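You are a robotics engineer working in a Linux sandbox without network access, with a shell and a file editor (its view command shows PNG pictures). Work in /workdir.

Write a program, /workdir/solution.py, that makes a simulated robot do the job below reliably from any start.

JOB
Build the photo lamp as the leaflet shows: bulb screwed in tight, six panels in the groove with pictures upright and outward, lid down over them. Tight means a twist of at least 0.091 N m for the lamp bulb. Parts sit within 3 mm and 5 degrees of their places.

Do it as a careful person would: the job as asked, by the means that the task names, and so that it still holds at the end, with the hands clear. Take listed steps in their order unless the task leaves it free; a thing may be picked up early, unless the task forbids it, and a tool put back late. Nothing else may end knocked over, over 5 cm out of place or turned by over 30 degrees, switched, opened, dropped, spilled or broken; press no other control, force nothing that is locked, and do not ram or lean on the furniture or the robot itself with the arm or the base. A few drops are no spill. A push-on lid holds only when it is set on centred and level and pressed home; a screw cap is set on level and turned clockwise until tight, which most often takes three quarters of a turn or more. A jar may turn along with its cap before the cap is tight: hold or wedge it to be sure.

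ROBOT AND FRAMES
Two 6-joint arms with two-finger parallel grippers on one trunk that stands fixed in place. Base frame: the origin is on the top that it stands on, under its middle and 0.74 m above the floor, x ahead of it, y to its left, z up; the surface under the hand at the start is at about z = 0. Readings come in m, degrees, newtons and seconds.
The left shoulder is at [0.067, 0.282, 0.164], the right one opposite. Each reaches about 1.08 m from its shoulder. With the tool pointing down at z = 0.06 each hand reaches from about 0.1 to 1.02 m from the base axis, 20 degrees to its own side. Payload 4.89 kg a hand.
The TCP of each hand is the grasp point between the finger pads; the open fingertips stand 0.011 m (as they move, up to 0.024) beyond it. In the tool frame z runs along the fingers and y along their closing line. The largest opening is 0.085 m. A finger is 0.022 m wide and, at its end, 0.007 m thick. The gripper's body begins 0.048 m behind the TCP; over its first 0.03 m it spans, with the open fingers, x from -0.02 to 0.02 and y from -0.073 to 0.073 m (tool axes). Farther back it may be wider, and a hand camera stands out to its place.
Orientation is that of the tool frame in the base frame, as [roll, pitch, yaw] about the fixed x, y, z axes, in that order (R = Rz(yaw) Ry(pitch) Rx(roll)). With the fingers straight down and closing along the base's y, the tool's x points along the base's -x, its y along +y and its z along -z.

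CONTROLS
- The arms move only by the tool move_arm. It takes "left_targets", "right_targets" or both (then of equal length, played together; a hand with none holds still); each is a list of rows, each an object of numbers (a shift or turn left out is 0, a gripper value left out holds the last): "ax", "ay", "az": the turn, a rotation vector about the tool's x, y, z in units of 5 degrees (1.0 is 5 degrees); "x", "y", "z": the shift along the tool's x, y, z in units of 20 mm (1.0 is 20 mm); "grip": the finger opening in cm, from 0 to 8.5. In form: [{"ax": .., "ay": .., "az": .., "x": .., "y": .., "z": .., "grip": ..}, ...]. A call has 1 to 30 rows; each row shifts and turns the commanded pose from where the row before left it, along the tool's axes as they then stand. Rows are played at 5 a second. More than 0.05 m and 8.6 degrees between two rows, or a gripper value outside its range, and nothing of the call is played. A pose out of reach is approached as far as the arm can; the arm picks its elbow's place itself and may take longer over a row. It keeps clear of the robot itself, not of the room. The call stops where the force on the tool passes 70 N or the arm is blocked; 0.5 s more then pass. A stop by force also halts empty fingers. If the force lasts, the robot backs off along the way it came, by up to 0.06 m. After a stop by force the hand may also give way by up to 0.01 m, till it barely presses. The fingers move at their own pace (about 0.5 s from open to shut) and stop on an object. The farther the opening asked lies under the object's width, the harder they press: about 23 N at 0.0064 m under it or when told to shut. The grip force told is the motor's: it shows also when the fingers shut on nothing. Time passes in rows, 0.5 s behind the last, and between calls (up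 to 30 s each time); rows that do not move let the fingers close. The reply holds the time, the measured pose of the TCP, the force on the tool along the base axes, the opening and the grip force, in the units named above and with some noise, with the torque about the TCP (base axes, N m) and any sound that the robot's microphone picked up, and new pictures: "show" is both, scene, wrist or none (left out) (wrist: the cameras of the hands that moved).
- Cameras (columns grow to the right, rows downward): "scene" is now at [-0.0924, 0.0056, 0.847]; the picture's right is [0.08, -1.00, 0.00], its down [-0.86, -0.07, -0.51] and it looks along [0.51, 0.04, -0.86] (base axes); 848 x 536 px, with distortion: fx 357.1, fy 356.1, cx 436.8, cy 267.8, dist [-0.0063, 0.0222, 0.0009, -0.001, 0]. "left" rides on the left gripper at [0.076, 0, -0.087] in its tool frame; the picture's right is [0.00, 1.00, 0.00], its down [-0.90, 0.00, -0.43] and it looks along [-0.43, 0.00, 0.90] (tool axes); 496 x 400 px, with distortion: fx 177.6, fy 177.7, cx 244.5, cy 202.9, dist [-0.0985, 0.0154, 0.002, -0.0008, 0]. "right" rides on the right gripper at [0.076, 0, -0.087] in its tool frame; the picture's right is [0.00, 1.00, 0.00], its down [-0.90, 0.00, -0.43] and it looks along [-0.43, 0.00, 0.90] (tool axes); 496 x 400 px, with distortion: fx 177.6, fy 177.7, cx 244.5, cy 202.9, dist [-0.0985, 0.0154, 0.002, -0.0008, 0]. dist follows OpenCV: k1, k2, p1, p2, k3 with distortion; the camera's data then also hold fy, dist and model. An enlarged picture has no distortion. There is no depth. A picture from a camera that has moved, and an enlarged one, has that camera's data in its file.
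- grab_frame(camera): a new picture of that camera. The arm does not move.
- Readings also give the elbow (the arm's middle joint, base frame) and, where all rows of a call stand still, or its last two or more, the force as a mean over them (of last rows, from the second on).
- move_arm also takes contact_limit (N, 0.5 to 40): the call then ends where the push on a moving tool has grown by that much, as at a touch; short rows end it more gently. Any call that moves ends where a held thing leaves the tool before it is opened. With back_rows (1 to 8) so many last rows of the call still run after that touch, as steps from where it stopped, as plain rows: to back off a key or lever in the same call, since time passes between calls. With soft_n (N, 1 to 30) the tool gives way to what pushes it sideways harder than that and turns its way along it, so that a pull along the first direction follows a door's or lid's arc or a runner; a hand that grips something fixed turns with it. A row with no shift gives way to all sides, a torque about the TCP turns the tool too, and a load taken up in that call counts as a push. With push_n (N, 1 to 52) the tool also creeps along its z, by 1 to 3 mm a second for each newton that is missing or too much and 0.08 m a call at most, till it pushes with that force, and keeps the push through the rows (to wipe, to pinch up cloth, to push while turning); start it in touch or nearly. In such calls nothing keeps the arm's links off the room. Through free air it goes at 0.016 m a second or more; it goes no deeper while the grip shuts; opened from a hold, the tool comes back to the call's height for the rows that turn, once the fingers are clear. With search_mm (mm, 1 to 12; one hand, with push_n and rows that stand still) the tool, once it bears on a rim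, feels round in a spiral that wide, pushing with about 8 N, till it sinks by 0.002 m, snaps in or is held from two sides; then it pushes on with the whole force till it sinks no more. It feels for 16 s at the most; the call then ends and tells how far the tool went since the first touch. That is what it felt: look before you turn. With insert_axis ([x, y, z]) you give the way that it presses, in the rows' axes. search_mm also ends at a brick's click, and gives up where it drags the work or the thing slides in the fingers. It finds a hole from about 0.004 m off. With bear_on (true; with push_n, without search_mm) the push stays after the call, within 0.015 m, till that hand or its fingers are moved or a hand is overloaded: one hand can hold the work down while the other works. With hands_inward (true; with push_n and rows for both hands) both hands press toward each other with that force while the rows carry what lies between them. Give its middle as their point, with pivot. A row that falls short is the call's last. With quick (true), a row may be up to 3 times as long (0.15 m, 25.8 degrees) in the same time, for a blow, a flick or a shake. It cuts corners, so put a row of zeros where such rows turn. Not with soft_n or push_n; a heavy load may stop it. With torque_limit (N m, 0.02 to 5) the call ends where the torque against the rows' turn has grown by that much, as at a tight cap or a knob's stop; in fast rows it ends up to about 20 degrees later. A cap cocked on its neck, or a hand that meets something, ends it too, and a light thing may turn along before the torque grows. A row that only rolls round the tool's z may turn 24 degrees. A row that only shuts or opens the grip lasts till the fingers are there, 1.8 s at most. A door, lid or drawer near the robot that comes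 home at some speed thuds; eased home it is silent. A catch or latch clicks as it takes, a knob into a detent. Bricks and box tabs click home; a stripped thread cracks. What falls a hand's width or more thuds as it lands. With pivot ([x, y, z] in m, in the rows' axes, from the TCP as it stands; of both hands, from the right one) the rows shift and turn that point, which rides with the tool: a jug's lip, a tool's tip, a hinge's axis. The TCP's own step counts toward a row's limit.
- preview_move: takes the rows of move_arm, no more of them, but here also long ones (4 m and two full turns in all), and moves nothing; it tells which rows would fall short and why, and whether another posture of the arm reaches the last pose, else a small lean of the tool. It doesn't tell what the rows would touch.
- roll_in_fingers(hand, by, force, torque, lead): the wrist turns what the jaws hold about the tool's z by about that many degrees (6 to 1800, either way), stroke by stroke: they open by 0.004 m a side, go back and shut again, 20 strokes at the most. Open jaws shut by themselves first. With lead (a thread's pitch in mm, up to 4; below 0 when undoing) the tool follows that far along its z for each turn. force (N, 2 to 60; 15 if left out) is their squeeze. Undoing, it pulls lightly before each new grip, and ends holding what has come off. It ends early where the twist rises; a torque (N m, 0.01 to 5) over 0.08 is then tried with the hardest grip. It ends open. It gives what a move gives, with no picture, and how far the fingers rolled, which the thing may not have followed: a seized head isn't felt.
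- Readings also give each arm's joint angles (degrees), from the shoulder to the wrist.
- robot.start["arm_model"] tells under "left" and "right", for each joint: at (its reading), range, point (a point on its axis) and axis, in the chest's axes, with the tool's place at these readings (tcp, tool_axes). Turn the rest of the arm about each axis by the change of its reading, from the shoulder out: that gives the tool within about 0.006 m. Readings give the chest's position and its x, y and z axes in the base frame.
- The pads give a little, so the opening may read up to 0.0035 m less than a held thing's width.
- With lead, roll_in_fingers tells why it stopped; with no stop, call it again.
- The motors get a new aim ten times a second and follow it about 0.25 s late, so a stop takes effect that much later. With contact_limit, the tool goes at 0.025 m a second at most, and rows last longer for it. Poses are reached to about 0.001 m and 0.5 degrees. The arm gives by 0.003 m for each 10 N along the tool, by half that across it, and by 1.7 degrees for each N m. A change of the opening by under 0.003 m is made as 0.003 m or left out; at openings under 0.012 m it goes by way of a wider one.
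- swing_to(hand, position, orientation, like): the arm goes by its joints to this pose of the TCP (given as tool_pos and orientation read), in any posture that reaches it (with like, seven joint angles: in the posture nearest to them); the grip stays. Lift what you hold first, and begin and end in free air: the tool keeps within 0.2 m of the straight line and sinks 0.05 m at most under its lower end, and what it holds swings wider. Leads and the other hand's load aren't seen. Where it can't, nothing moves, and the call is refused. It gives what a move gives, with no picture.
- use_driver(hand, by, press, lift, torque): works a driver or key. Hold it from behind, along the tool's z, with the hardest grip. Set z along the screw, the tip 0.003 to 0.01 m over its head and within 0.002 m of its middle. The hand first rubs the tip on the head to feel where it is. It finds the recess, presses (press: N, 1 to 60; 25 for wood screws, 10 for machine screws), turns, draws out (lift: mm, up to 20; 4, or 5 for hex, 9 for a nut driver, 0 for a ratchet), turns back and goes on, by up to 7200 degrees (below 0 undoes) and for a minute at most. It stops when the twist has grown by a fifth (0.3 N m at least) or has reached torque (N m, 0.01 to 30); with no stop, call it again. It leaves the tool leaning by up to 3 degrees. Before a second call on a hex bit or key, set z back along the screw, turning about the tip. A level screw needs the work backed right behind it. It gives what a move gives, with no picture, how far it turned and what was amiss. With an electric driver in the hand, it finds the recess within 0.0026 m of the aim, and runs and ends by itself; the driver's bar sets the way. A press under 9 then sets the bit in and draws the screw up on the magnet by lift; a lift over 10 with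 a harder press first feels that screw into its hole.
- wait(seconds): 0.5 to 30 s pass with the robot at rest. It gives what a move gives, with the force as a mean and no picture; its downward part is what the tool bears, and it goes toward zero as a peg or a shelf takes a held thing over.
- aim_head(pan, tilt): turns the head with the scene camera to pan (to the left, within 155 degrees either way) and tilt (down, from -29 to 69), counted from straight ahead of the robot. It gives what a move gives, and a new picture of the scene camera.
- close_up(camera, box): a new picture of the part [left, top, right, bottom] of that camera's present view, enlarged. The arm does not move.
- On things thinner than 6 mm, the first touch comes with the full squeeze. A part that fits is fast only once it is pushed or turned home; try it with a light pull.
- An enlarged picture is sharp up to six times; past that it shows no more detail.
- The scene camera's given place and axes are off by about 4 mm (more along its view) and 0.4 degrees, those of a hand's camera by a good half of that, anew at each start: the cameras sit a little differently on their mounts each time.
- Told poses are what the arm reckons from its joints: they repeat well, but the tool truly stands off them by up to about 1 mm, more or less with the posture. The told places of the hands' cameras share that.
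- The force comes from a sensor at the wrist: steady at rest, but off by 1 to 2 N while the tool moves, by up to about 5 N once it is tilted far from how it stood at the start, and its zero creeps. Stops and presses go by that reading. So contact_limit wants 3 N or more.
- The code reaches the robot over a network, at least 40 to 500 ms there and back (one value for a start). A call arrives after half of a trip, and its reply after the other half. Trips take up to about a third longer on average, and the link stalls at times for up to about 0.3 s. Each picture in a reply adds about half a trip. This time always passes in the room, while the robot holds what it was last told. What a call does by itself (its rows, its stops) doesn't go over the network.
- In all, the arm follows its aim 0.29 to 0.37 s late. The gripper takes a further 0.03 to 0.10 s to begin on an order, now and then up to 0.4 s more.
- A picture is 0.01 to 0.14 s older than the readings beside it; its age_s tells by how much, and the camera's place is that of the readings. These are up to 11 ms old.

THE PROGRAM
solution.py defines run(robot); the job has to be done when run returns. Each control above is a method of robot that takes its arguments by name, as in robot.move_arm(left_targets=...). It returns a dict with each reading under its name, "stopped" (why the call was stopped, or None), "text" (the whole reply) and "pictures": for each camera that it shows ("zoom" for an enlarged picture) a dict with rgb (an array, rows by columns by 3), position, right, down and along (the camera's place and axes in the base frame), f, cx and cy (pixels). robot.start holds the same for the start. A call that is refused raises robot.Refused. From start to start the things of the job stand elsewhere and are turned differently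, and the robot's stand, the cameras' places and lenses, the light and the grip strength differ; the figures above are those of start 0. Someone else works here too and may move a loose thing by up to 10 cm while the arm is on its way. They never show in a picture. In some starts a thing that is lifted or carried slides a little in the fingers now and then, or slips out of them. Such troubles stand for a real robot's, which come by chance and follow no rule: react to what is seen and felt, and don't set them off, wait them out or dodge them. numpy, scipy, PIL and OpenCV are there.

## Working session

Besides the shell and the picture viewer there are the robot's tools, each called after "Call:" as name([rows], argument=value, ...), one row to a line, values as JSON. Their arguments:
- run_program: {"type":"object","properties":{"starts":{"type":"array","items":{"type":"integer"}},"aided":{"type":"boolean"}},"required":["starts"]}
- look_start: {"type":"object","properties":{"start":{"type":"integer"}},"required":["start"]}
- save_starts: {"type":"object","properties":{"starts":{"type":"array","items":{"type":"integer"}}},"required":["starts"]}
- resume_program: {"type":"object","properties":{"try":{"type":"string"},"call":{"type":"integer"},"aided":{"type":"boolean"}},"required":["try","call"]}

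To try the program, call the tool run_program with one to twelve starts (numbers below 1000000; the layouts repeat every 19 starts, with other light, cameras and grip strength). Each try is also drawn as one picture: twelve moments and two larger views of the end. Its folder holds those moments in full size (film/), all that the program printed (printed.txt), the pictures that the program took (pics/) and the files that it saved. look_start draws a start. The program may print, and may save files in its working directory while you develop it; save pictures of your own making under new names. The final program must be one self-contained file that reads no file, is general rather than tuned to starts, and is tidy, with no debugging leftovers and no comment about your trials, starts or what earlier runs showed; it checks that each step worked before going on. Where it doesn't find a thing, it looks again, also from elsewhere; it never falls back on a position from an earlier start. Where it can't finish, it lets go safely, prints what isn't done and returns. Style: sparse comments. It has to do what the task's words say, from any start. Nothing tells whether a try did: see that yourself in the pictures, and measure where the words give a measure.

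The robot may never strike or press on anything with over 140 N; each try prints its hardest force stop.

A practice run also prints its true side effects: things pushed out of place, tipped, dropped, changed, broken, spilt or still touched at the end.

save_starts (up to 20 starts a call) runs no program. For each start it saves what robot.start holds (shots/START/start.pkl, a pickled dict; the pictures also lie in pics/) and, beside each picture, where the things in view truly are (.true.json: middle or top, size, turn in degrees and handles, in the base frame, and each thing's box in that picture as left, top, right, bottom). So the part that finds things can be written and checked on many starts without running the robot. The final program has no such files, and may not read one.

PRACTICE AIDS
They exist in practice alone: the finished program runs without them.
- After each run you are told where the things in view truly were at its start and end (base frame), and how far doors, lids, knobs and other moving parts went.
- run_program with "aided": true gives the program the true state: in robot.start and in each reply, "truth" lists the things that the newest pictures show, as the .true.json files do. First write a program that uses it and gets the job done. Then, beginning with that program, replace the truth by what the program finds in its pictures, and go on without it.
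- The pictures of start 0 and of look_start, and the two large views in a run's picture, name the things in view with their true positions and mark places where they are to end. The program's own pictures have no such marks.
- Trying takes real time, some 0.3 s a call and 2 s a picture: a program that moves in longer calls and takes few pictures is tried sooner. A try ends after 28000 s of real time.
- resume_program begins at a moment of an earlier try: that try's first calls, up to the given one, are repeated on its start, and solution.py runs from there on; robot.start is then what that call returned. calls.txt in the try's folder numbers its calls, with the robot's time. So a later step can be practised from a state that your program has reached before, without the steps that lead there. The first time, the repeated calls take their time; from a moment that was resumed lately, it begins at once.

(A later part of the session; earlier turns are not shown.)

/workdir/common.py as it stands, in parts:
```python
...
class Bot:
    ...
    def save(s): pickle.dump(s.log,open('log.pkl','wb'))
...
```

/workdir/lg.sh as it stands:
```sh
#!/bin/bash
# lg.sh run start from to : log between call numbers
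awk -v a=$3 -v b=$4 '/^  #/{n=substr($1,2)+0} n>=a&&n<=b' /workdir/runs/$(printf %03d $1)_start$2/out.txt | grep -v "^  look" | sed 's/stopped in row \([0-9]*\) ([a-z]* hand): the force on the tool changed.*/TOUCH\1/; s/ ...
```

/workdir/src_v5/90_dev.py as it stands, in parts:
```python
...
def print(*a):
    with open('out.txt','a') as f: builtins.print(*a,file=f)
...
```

View /workdir/m1.png

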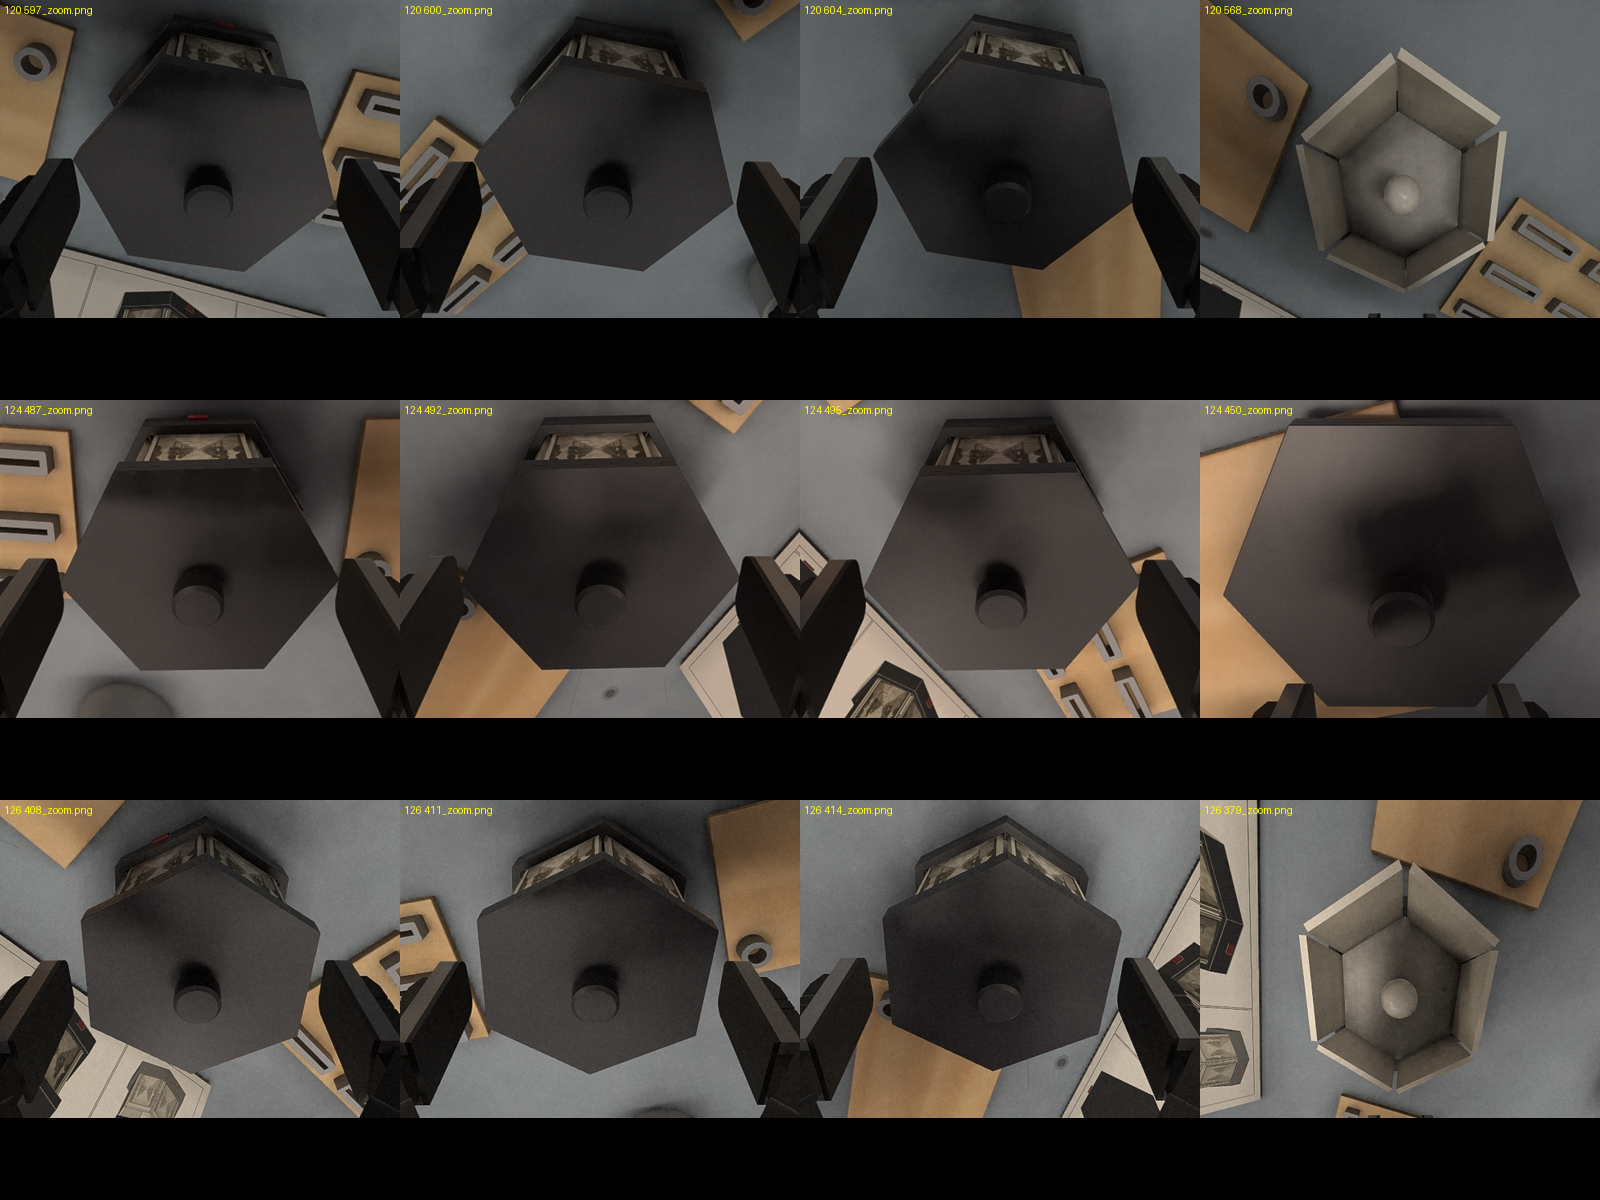

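```bash
cd /workdir && grep -n "has moved" -B22 -A12 src/50_bulb.py | head -120; for s in 119 125; do echo == $s; sed -n 1,75p runs/045_start$s/calls.txt | awk '{printf "%s:%s ", $1, $4}'; echo; ls runs/045_start$s/pics | grep png | head -40 | tr '\n' ' '; echo; done
```

```text
54-    for rim_margin, margin, kind, arm in sorted(options, key=lambda option: bench.failed.count(option[2])):
55-        for G in BULB_GRASPS[kind]:
56-            grasp = squared(bench.bulb) @ G
57-            if (finger_room(grasp, rims, SPAN[kind], SPAN[kind] + SPARE) > rim_margin
58-                    and bench.fits(arm, [grasp, backed(grasp, 0.055), backed(grasp, 0.1), shifted(grasp, 0.02 * Z)], margin)):
59-                return arm, kind, G
60-    raise Trouble("the bulb is out of reach")
61-
62-
63-def pick_bulb(bench):
64-    bench.bulb = None
65-    bench.bulb, ring = locate_bulb(bench)
66-    arm, kind, G = plan_bulb(bench, ring)
67-    print("BULB", arm.name, kind, angle(-Z, (squared(bench.bulb) @ G)[:3, 2]))
68-    views = []
69-    for distance in (0.10, 0.055):
70-        bench.go(arm, backed(squared(bench.bulb) @ G, distance), 0.085)
71-        views.append(bench.look(arm, bulb_hull(bench.bulb), past=("bulb",)))
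72-        slack = [0.003, 0.003, 0.003, 2, 2] if kind == "dome" else [0.005, 0.003, 0.003, 4, 0.5]
73-        bench.bulb = fit_bulb(views, bench.bulb, slack, (20, 10, 5, 3))[0]
74-        print("bulb fit", apply(bench.bulb, 0.033 * Z), bench.bulb[:3, 2])
75-        if fit_bulb(views[-1:], bench.bulb, [0.001, 0.001, 0.001, 1, 1], (4, 2))[1].share < 0.5:
76:            raise Trouble("the bulb has moved")
77-    grasp = squared(bench.bulb) @ G
78-    arm.move(backed(grasp, 0.035), SPAN[kind] + SPARE)
79-    bench.failed.append(kind)
80-    if arm.feel(grasp, 6.0) and gap(arm.tool, grasp)[0] > 0.003:
81-        raise Trouble("something is in the way of the fingers at the bulb")
82-    arm.close_on("bulb", bench.bulb, SPAN[kind])
83-    bench.failed.pop()
84-    bench.bulb = None
85-    out = shifted(arm.aim, 0.02 * Z)
86-    arm.play(route(arm.aim, out, step=0.005) + route(out, backed(out, 0.05), step=0.015))
87-    return arm
88-
== 119
1:move_arm 2:move_arm 3:move_arm 4:move_arm 5:wait 6:grab_frame 7:move_arm 8:wait 9:close_up 10:move_arm 11:wait 12:close_up 13:move_arm 14:wait 15:close_up 16:move_arm 17:wait 18:close_up 19:move_arm 20:move_arm 21:wait 22:close_up 23:move_arm 24:wait 25:close_up 26:move_arm 27:wait 28:close_up 29:move_arm 30:wait 31:close_up 32:move_arm 33:move_arm 34:wait 35:grab_frame 36:wait 37:close_up 38:move_arm 39:wait 40:close_up 41:move_arm 42:wait 43:close_up 44:move_arm 45:move_arm 46:wait 47:grab_frame 48:wait 49:close_up 50:move_arm 51:wait 52:close_up 53:move_arm 54:wait 55:close_up 56:move_arm 57:move_arm 58:move_arm 59:move_arm 60:move_arm 61:move_arm 62:wait 63:close_up 64:wait 65:close_up 66:move_arm 67:move_arm 68:move_arm 69:move_arm 70:move_arm 71:move_arm 72:move_arm 73:move_arm 74:wait 75:close_up 
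000_left.png 000_right.png 000_scene.png 007_right.png 011_zoom.png 015_zoom.png 018_zoom.png 022_zoom.png 028_zoom.png 031_zoom.png 035_zoom.png 039_zoom.png 044_right.png 046_zoom.png 050_zoom.png 053_zoom.png 059_right.png 061_zoom.png 065_zoom.png 068_zoom.png 079_zoom.png 081_zoom.png 094_zoom.png 096_zoom.png 101_zoom.png 114_zoom.png 126_zoom.png 138_zoom.png 149_zoom.png 170_zoom.png 173_zoom.png 181_zoom.png 184_zoom.png 195_zoom.png 203_zoom.png 206_zoom.png 217_zoom.png 225_zoom.png 228_zoom.png 239_zoom.png 
== 125
1:move_arm 2:move_arm 3:move_arm 4:move_arm 5:wait 6:grab_frame 7:move_arm 8:wait 9:close_up 10:move_arm 11:wait 12:close_up 13:move_arm 14:wait 15:close_up 16:move_arm 17:wait 18:close_up 19:move_arm 20:move_arm 21:wait 22:close_up 23:move_arm 24:wait 25:close_up 26:move_arm 27:wait 28:close_up 29:move_arm 30:wait 31:close_up 32:move_arm 33:move_arm 34:wait 35:grab_frame 36:wait 37:close_up 38:move_arm 39:wait 40:close_up 41:move_arm 42:wait 43:close_up 44:move_arm 45:move_arm 46:wait 47:grab_frame 48:wait 49:close_up 50:move_arm 51:wait 52:close_up 53:move_arm 54:wait 55:close_up 56:move_arm 57:move_arm 58:move_arm 59:move_arm 60:move_arm 61:move_arm 62:move_arm 63:wait 64:close_up 65:wait 66:close_up 67:move_arm 68:move_arm 69:move_arm 70:move_arm 71:move_arm 72:move_arm 73:move_arm 74:move_arm 75:wait 
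000_left.png 000_right.png 000_scene.png 007_right.png 011_zoom.png 015_zoom.png 018_zoom.png 022_zoom.png 027_zoom.png 031_zoom.png 034_zoom.png 038_zoom.png 043_right.png 046_zoom.png 049_zoom.png 053_zoom.png 057_right.png 060_zoom.png 063_zoom.png 067_zoom.png 079_zoom.png 081_zoom.png 093_zoom.png 095_zoom.png 108_zoom.png 110_zoom.png 115_zoom.png 129_zoom.png 141_zoom.png 153_zoom.png 165_zoom.png 186_zoom.png 193_zoom.png 198_zoom.png 211_zoom.png 219_zoom.png 222_zoom.png 233_zoom.png 241_zoom.png 244_zoom.png 
```

```bash
cd /workdir && python - <<'P'
import glob
from PIL import Image, ImageDraw
L=[(119,n) for n in ('046','050','053','061','065','068')]+[(125,n) for n in ('046','049','053','060','063','067')]
f=sorted(glob.glob('runs/045_start124/pics/*_zoom.png'))
print([p.split('/')[-1][:3] for p in f[-16:]])
W=Image.new('RGB',(6*260,3*260))
for k,(s,n) in enumerate(L):
    im=Image.open(f'runs/045_start{s}/pics/{n}_zoom.png').convert('RGB'); im.thumbnail((260,260))
    ImageDraw.Draw(im).text((4,4),f"{s} {n}",fill=(255,255,0)); W.paste(im,((k%6)*260,(k//6)*260))
for k,p in enumerate(f[-16:-10]):
    im=Image.open(p).convert('RGB'); im.thumbnail((260,260))
    ImageDraw.Draw(im).text((4,4),f"124 {p[-12:-9]}",fill=(255,255,0)); W.paste(im,(k*260,520))
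W.save('m1.png')
f=sorted(glob.glob('runs/045_start120/pics/*_zoom.png'))
print([p.split('/')[-1][:3] for p in f])
f=[p for p in f if 300<int(p[-12:-9])<470]
W=Image.new('RGB',(8*200,((len(f)+7)//8)*200))
for k,p in enumerate(f):
    im=Image.open(p).convert('RGB'); im.thumbnail((200,200))
    ImageDraw.Draw(im).text((4,4),f"{p[-12:-9]}",fill=(255,255,0)); W.paste(im,((k%8)*200,(k//8)*200))
W.save('m2.png')
P
```

```text
['328', '343', '397', '417', '439', '442', '447', '450', '456', '460', '471', '474', '477', '487', '492', '495']
['011', '015', '019', '023', '029', '033', '037', '041', '049', '053', '056', '067', '069', '082', '084', '089', '103', '116', '129', '143', '165', '173', '176', '188', '195', '205', '216', '224', '227', '238', '249', '257', '260', '271', '278', '283', '295', '304', '309', '312', '315', '318', '321', '333', '335', '341', '343', '348', '350', '356', '358', '369', '371', '382', '384', '394', '404', '417', '424', '427', '442', '496', '534', '556', '568', '572', '575', '578', '584', '587', '597', '600', '604']
```

View /workdir/m1.png

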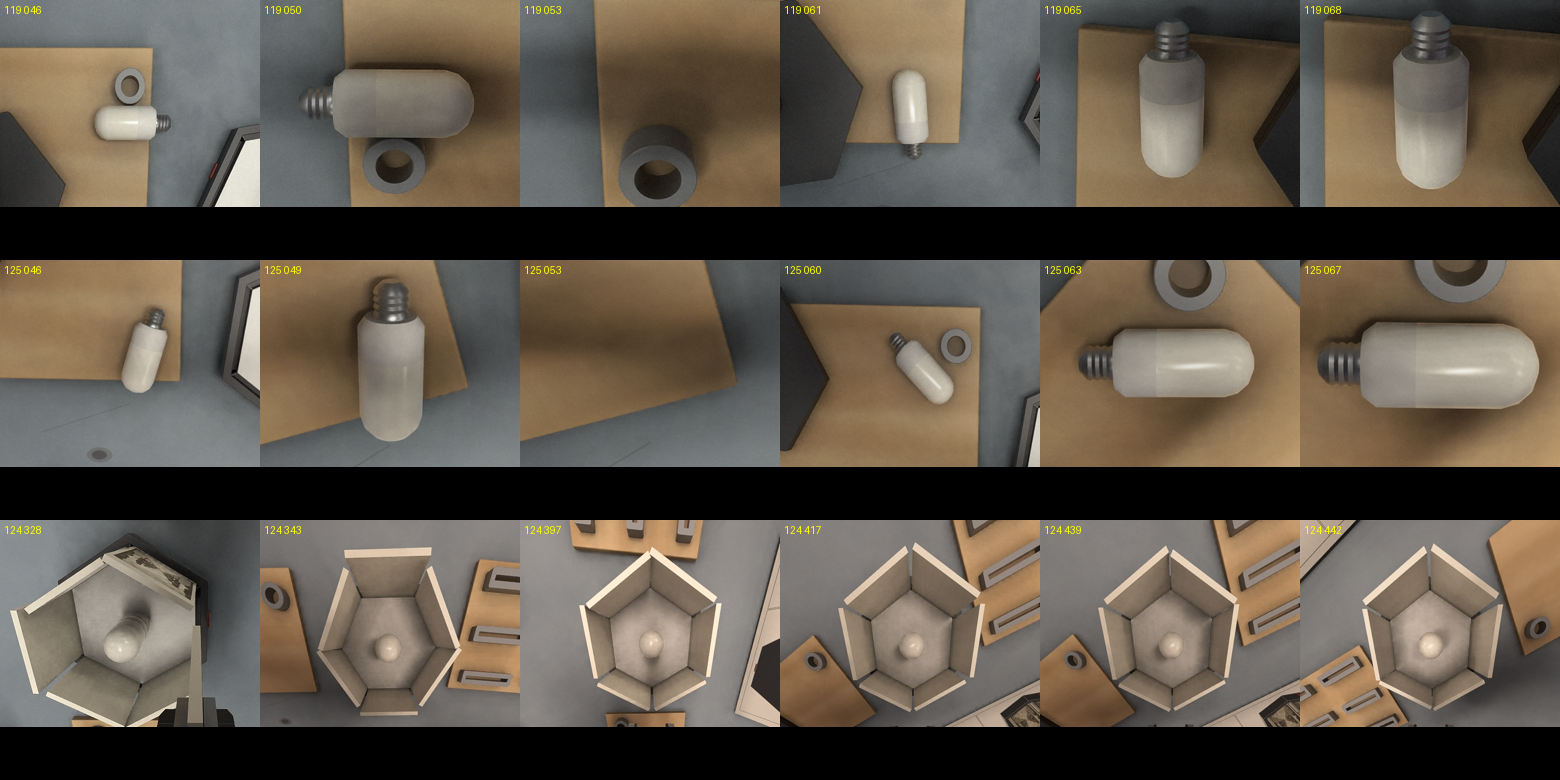

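View /workdir/m2.png

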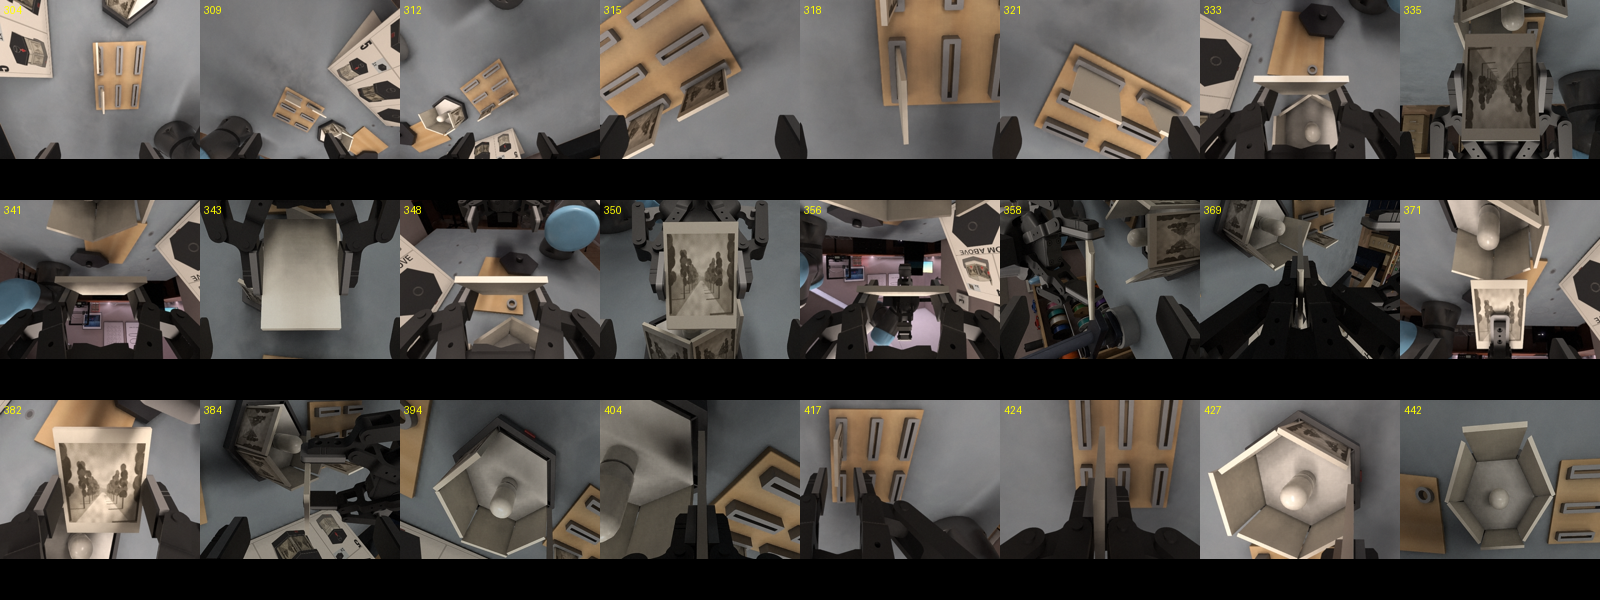

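```bash
cd /workdir && python - <<'P'
from PIL import Image, ImageDraw
import numpy as np
d='runs/045_start120/pics/'
print(Image.open(d+'427_zoom.png').size)
W=Image.new('RGB',(1500,1000))
for k,n in enumerate(['427','597','600','604','315','382']):
    im=Image.open(d+n+'_zoom.png').convert('RGB'); w,h=im.size
    if n in('597','600','604'): im=im.crop((int(w*.25),0,int(w*.85),int(h*.35)))
    if n=='427': im=im.crop((int(w*.35),0,int(w*.9),int(h*.45)))
    if n=='315': im=im.crop((int(w*.3),int(h*.35),int(w*.75),int(h*.85)))
    s=500/max(im.size); im=im.resize((int(im.width*s),int(im.height*s)),Image.LANCZOS)
    a=np.asarray(im).astype(float); a=255*np.clip(a/np.percentile(a,99),0,1)**.7; im=Image.fromarray(a.astype('uint8'))
    ImageDraw.Draw(im).text((4,4),n,fill=(255,255,0)); W.paste(im,((k%3)*500,(k//3)*500))
W.save('m1.png')
P
./lg.sh 44 115 333 480 170 | head -120
```

```text
(496, 394)
 #333 go r [0.3259,-0.1925,0.1715] err [0. 0. 0.] [0. 0. 0.] F [-0.7,0.6,0.4] T -0.01 w 0.0 36.3 STOP15 the held thing left the tool; the commanded pose is now the measur
Trouble with panel 3 of 6: the panel slipped out of the fingers
FAIL run fit_a_panel fetch_loose take pick_loose play follow follow check_hold
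 #338 grip r [0.3259,-0.1925,0.1718] err [-0. -0. 0.3] [-0. -0. 0.] F [-0.8,0.6,0.4] T -0.01 w 0.0127 0.1 
 #339 go r [0.3255,-0.1931,0.2316] err [-0.2 -0.2 0.1] [-0. -0. 0.] F [-1.0,0.8,-0.3] T 0.0 w 0.0127 0.0 
CHECKPOINT 339 panel 3 of 6
 #340 go r [0.4992,-0.2898,0.4384] err [-0.3 -0.2 -1.3] [-0. 0.1 -0.] F [-0.2,0.7,-0.3] T -0.02 w 0.0127 0.0 
 #341 go l [0.327,-0.1928,0.2998] err [-0.1 -0.5 -0.] [0.4 -0. 0.2] F [-0.9,-0.5,0.5] T 0.0 w 0.0853 0.1 
 #344 go l [0.3272,-0.1927,0.2993] err [-0. -0.5 -0.1] [0.3 -0. -0.1] F [-0.9,0.1,0.7] T 0.0 w 0.0853 0.1 
 #347 go l [0.3266,-0.1925,0.2989] err [-0.5 -0.4 -0.6] [0.1 0.1 0.1] F [-0.9,0.0,1.1] T -0.01 w 0.0853 0.1 
search [0.3273 -0.1925 0.] 3 0.8536 [0.3565 -0.2362 0.0112]
 #350 go l [0.391,-0.2159,0.1899] err [0.2 -0. 0.5] [0. 0.1 -0.2] F [-1.1,0.3,0.9] T 0.01 w 0.0853 0.0 
 #353 go l [0.322,-0.2164,0.1894] err [0.4 -0.3 -0.3] [0.1 -0. 0.1] F [-0.3,-0.5,0.5] T 0.0 w 0.0853 0.0 
 #356 go l [0.3562,-0.2755,0.1894] err [-0.1 0.4 -0.2] [0.1 0.1 -0.] F [-1.2,0.5,0.6] T -0.02 w 0.0853 0.1 
LOOSE 0.7650 [0.3572 -0.2366 0.0137] [0.3934 -0.1394 0.9087] [0.3565 0.9342 -0.011] 0.8734 138
reading 0.44 -1.8 0.94
reading 0.73 -1.8 0.66
reading 0.74 -1.4 0.89
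ring 0.1521 [0.3485 -0.2342 0.]
PANEL 4 left 1 [0. 180. 0.]
 #359 go l [0.238,-0.0264,0.1409] err [0. -0.1 0.3] [0.1 -0.3 0.3] F [-0.9,-0.1,1.0] T 0.01 w 0.0251 0.1 
board [0.2414 0.0243] -2.2438 0.5895 79
 #362 go l [0.2392,-0.0247,0.1328] err [0.2 0.4 0.9] [0.1 -0. 0.] F [-1.3,-0.3,1.0] T 0.0 w 0.0251 0.0 
 #363 go l [0.2388,-0.0245,0.0719] err [0. 1.3 0.6] [0.3 -0.1 0.1] F [-1.2,-0.1,1.6] T 0.02 w 0.0251 0.0 
 #364 grip l [0.2389,-0.0246,0.0721] err [0.1 1.2 0.8] [0.2 -0.1 0.1] F [-1.2,-0.3,1.5] T 0.02 w 0.0041 40.8 
 #365 go l [0.239,-0.0246,0.195] err [0.1 1.3 0.7] [0.2 -0.1 0.1] F [-1.0,-0.5,0.3] T -0.01 w 0.0041 40.8 
 #366 go l [0.2118,-0.0237,0.1951] err [-0.1 1.2 0.7] [0.3 -0.1 0.1] F [-0.8,-0.4,0.5] T 0.0 w 0.0041 40.5 
sideways [0.0002 0.0715] 1.0 60
held panel 1.1404
 #369 go l [0.2962,-0.2353,0.1941] err [0.3 0.9 -1.5] [0.3 -0. 0.1] F [-1.6,0.2,0.4] T 0.0 w 0.0041 41.0 
base [0.9928 0.7249] 27.8308 0.8950 145
 #372 go l [0.2963,-0.2348,0.1879] err [0. 1.9 -0.8] [0.1 0.1 -0.2] F [-1.4,0.4,0.5] T 0.02 w 0.0041 40.9 
 #373 go l [0.2969,-0.2355,0.0941] err [0.4 2.1 -1.1] [0.3 0.1 -0.] F [-1.2,-0.4,0.6] T 0.01 w 0.0041 40.2 
 #374 go l [0.2959,-0.236,0.0913] err [-0.2 1.9 -1.2] [-0.1 -0.1 0.1] F [-0.5,-0.2,0.8] T 0.02 w 0.0041 40.4 
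 #375 go l [0.2965,-0.235,0.0891] err [-0.3 2.6 -0.9] [-0. 0.2 0.3] F [-0.6,-0.2,0.8] T 0.01 w 0.0041 40.9 
foot [-0.0689 -0.9389 13.7371]
 #376 go l [0.2966,-0.2357,0.0778] err [0. 0. 0.] [0. 0. 0.] F [-1.0,-0.6,1.7] T 0.03 w 0.0041 40.2 TOUCH15
foot after [0.0464 -0.1656 2.4383]
 #377 grip l [0.2966,-0.2356,0.0778] err [0. 0.1 0.] [0. 0. 0.] F [-1.1,-0.7,1.1] T 0.02 w 0.0159 0.1 
 #378 go l [0.297,-0.2357,0.1477] err [0.3 -0.1 -0.1] [-0. -0. 0.] F [-1.2,0.2,0.5] T -0.02 w 0.0159 0.1 
CHECKPOINT 378 panel 4 of 6
 #379 go l [0.3566,-0.2366,0.2993] err [-0.3 -0.4 -0.2] [0.2 -0.1 -0.3] F [-1.4,-0.4,0.6] T -0.01 w 0.0853 0.1 
 #382 go l [0.3571,-0.237,0.2989] err [0. -0.8 -0.6] [0.1 0.1 -0.3] F [-1.1,-0.1,0.7] T -0.03 w 0.0853 0.1 
 #385 go l [0.3571,-0.2371,0.2991] err [0.1 -1.1 -0.3] [0.2 0.1 -0.3] F [-1.2,-0.4,0.9] T 0.0 w 0.0853 0.0 
search [0.3572 -0.2366 0.] 3 0.8805 [0.3562 -0.2356 0.009]
 #388 go l [0.3551,-0.2762,0.1893] err [-0.4 -0.8 -0.1] [0.3 -0.2 0.1] F [-1.0,-0.2,0.7] T 0.01 w 0.0853 0.0 
 #392 go l [0.3907,-0.2163,0.1897] err [0.3 -1.1 -0.1] [0.1 0. -0.2] F [-1.1,-0.3,0.6] T 0.01 w 0.0853 0.1 
 #395 go l [0.3216,-0.2159,0.1898] err [0.2 -0.8 0.5] [0.1 -0.2 -0.4] F [-1.0,0.0,0.3] T -0.02 w 0.0853 0.0 
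LOOSE 0.7581 [0.3572 -0.2366 0.0135] [0.4136 -0.1305 0.9011] [0.3457 0.9381 -0.0229] 0.8703 141
reading 0.72 -1.8 0.87
reading 0.54 -2.0 0.94
reading 0.54 -2.0 0.65
ring 0.1757 [0.3312 -0.2316 0.]
PANEL 1 left 3 [0. 180. 0.]
 #398 go l [0.2988,0.0721,0.1409] err [1.3 -0.5 0.7] [0.1 -0.3 -0.3] F [-1.8,-0.2,0.9] T 0.0 w 0.0248 0.0 
board [0.2411 0.0238] -2.2447 0.6937 145
 #401 go l [0.2975,0.0726,0.1323] err [1. -0.1 0.6] [0.2 -0. -0.2] F [-0.5,0.2,1.0] T 0.0 w 0.0248 0.1 
 #402 go l [0.2976,0.0729,0.0726] err [1.1 0.8 0.8] [0. -0.1 -0.] F [-1.2,-0.4,0.9] T 0.01 w 0.0248 0.0 
 #403 grip l [0.2976,0.0729,0.0726] err [1.1 0.8 0.8] [0. -0.1 -0.] F [-0.8,-0.4,1.1] T 0.01 w 0.0041 40.7 
 #404 go l [0.297,0.0723,0.1958] err [0.3 0.2 1.] [0. 0. -0.] F [-1.5,0.1,0.2] T -0.03 w 0.0041 40.8 
 #405 go l [0.2704,0.0729,0.1956] err [0.7 -0.2 0.8] [0. -0.1 -0.] F [-1.0,0.2,0.4] T 0.0 w 0.0041 40.8 
sideways [0.0001 0.0616] 0.9833 59
held panel -0.5714
 #408 go l [0.2449,-0.1369,0.1961] err [-0.3 -0.1 0.6] [0.1 0.1 -0.1] F [-1.4,0.3,0.7] T -0.01 w 0.0041 40.7 
base [-1.1335 -0.1691] 27.8861 0.7153 98
 #411 go l [0.2439,-0.1368,0.1875] err [0. -0.1 0.4] [0.2 0.2 -0.1] F [-1.0,0.3,0.3] T 0.01 w 0.0041 40.3 
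 #412 go l [0.2443,-0.1371,0.0942] err [0.7 -0.2 -0.1] [-0. -0.1 -0.2] F [-1.5,-0.3,0.5] T 0.03 w 0.0041 40.5 
 #413 go l [0.2436,-0.1364,0.0915] err [0.7 0.3 -0.3] [0.1 0. -0.3] F [-0.9,-0.9,0.4] T 0.02 w 0.0041 41.2 
 #414 go l [0.2428,-0.1374,0.0893] err [-0.1 -0.2 -0.2] [0.2 0.1 -0.4] F [-1.1,-0.5,0.2] T 0.02 w 0.0041 40.9 
foot [-0.9539 0.1574 13.6134]
 #415 go l [0.243,-0.1372,0.0863] err [0. 0. 0.] [0. 0. 0.] F [-0.9,0.1,1.0] T 0.0 w 0.0041 40.5 TOUCH6
foot after [-0.6798 0.2408 10.6137]
foot searched [0.4665 0.147 -0.285]
 #417 grip l [0.2442,-0.137,0.0753] err [-0. -0.2 -0.1] [-0.1 -0. 0.] F [-1.8,-0.5,0.6] T 0.0 w 0.0159 0.1 
 #418 go l [0.2441,-0.1368,0.145] err [-0.2 -0.1 -0.4] [-0.1 -0. 0.] F [-1.4,-0.3,0.2] T -0.03 w 0.0159 0.0 
CHECKPOINT 418 panel 5 of 6
 #419 go l [0.3571,-0.2359,0.2993] err [0.2 0.1 -0.1] [0.1 0.1 0.1] F [-1.8,-0.6,0.4] T -0.01 w 0.0853 0.0 
 #423 go l [0.3564,-0.2362,0.2998] err [-0.2 0.3 0.3] [-0.1 0. -0.1] F [-1.5,-0.3,0.2] T -0.02 w 0.0853 0.0 
 #426 go l [0.3565,-0.2363,0.3002] err [-0.2 0.1 0.7] [-0.1 0. 0.2] F [-1.3,-0.7,0.4] T -0.03 w 0.0853 0.0 
search [0.3572 -0.2366 0.] 3 0.8913 [0.3567 -0.2357 0.011]
 #429 go l [0.3569,-0.1959,0.1902] err [0.3 -0.5 0.8] [-0.1 0.1 0.3] F [-1.4,-0.6,0.8] T 0.01 w 0.0853 0.0 
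 #432 go l [0.3221,-0.2558,0.1901] err [0.4 -0.5 0.5] [-0.1 0. -0.] F [-1.9,-0.7,0.8] T -0.01 w 0.0853 0.1 
 #435 go l [0.3679,-0.2743,0.1906] err [1.1 -0.6 1.3] [0. 0.1 -0.1] F [-2.1,-0.6,0.5] T 0.01 w 0.0853 0.0 
LOOSE 0.8202 [0.3568 -0.2363 0.0136] [0.453 -0.1546 0.878] [0.3485 0.9372 -0.0148] 0.6187 112
reading 0.39 -2.2 0.74
reading 0.44 -2.2 0.67
reading 0.69 -1.8 0.91
ring 0.1593 [0.3497 -0.2347 0.]
PANEL 5 left 0 [0. 180. 0.]
 #438 go l [0.294,-0.0284,0.1409] err [0.4 -0. 0.4] [-0.2 -0. 0.1] F [-1.3,-0.5,0.8] T 0.01 w 0.0251 0.1 
board [0.2414 0.0244] -2.3270 0.6918 119
 #441 go l [0.2937,-0.0272,0.1326] err [0.1 -0.1 0.6] [0.1 0. 0.2] F [-1.3,-0.4,0.5] T 0.0 w 0.0251 0.1 
 #442 go l [0.2942,-0.0278,0.0716] err [0.3 -0.5 -0.2] [0.1 0. 0.] F [-1.6,-0.1,0.5] T 0.01 w 0.0251 0.1 
 #443 grip l [0.2942,-0.0279,0.0719] err [0.3 -0.6 0.1] [0.1 0.1 -0.1] F [-2.1,-0.2,1.0] T 0.01 w 0.0041 40.8 
 #444 go l [0.294,-0.027,0.1945] err [0.1 0.3 -0.3] [0.1 0. -0.1] F [-1.7,-0.2,-0.5] T -0.03 w 0.0041 41.1 
 #445 go l [0.2671,-0.026,0.195] err [0.1 0.2 0.2] [0.1 0. -0.1] F [-1.5,-0.5,0.3] T -0.01 w 0.0041 41.1 
sideways [0.0001 0.0968] 1.0 60
held panel 0.0813
 #448 go l [0.3266,-0.1878,0.195] err [0.4 0.1 -0.] [-0. 0.1 0.2] F [-1.7,0.0,0.6] T 0.0 w 0.0041 40.4 
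base [0.7948 0.7422] 27.9380 0.8833 106
 #451 go l [0.3266,-0.1877,0.187] err [-0.1 -0.2 0.3] [0.2 0.1 0.3] F [-1.6,-0.5,0.6] T 0.02 w 0.0041 40.9 
 #452 go l [0.3267,-0.1883,0.0932] err [-0.5 -1.1 -0.3] [0.1 0.1 0.4] F [-1.5,-0.7,0.2] T 0.01 w 0.0041 40.5 
 #453 go l [0.3271,-0.1872,0.0907] err [-0.5 -1. -0.3] [0.2 0.1 -0.] F [-1.4,-0.8,0.7] T 0.01 w 0.0041 41.2 
 #454 go l [0.3272,-0.1874,0.0884] err [-0.4 -1.1 -0.2] [0.2 0.1 0.1] F [-1.7,-0.6,0.7] T 0.0 w 0.0041 40.8 
foot [0.0883 0.0841 13.6647]
 #455 go l [0.327,-0.1873,0.078] err [0. 0. 0.] [0. 0. 0.] F [-1.3,-1.1,1.7] T -0.01 w 0.0041 40.1 TOUCH14
foot after [-0.1111 -0.1037 3.2645]
 #456 grip l [0.327,-0.1873,0.0779] err [0. -0. -0.1] [0. 0. 0.] F [-1.5,-0.8,0.9] T -0.01 w 0.0159 0.2 
 #457 go l [0.3273,-0.1865,0.148] err [0.2 0.8 -0.] [-0.1 -0.1 -0.] F [-1.7,-0.7,0.3] T -0.02 w 0.0159 0.0 
CHECKPOINT 457 panel 6 of 6
 #458 go l [0.3564,-0.235,0.2988] err [-0.5 1.1 -0.3] [-0.2 -0.3 -0.2] F [-1.8,-0.5,0.0] T -0.01 w 0.0853 0.0 
 #461 go l [0.3566,-0.2352,0.2992] err [-0.1 0.9 -0.1] [-0.4 -0.1 -0.] F [-2.0,-0.3,0.6] T 0.0 w 0.0853 0.1 
 #465 go l [0.3563,-0.2346,0.2985] err [-0.2 1.3 -0.7] [-0.3 0.1 -0.] F [-1.6,-0.8,-0.2] T 0.0 w 0.0853 0.0 
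search [0.3568 -0.2363 0.] 3 0.8841 [0.3562 -0.2357 0.0097]
 #469 go l [0.3666,-0.2737,0.1906] err [0.6 0.3 1.1] [-0.3 -0.1 -0.1] F [-1.6,-0.9,0.6] T 0.01 w 0.0853 0.1 
 #473 go l [0.3844,-0.2072,0.1905] err [0.6 -0. 1.1] [-0.4 -0. -0.5] F [-1.6,-0.9,0.8] T 0.01 w 0.0853 0.1 
 #476 go l [0.318,-0.2241,0.19] err [0.7 1. 0.6] [-0.5 -0.4 -0.4] F [-1.4,-0.4,0.2] T 0.0 w 0.0853 0.0 
LOOSE 0.7306 [0.3572 -0.2369 0.0133] [0.3879 -0.1503 0.9093] [-0.3528 -0.9357 -0.0041] 0.8838 137
reading 0.73 1.2 0.93
reading 0.71 2.0 0.89
```

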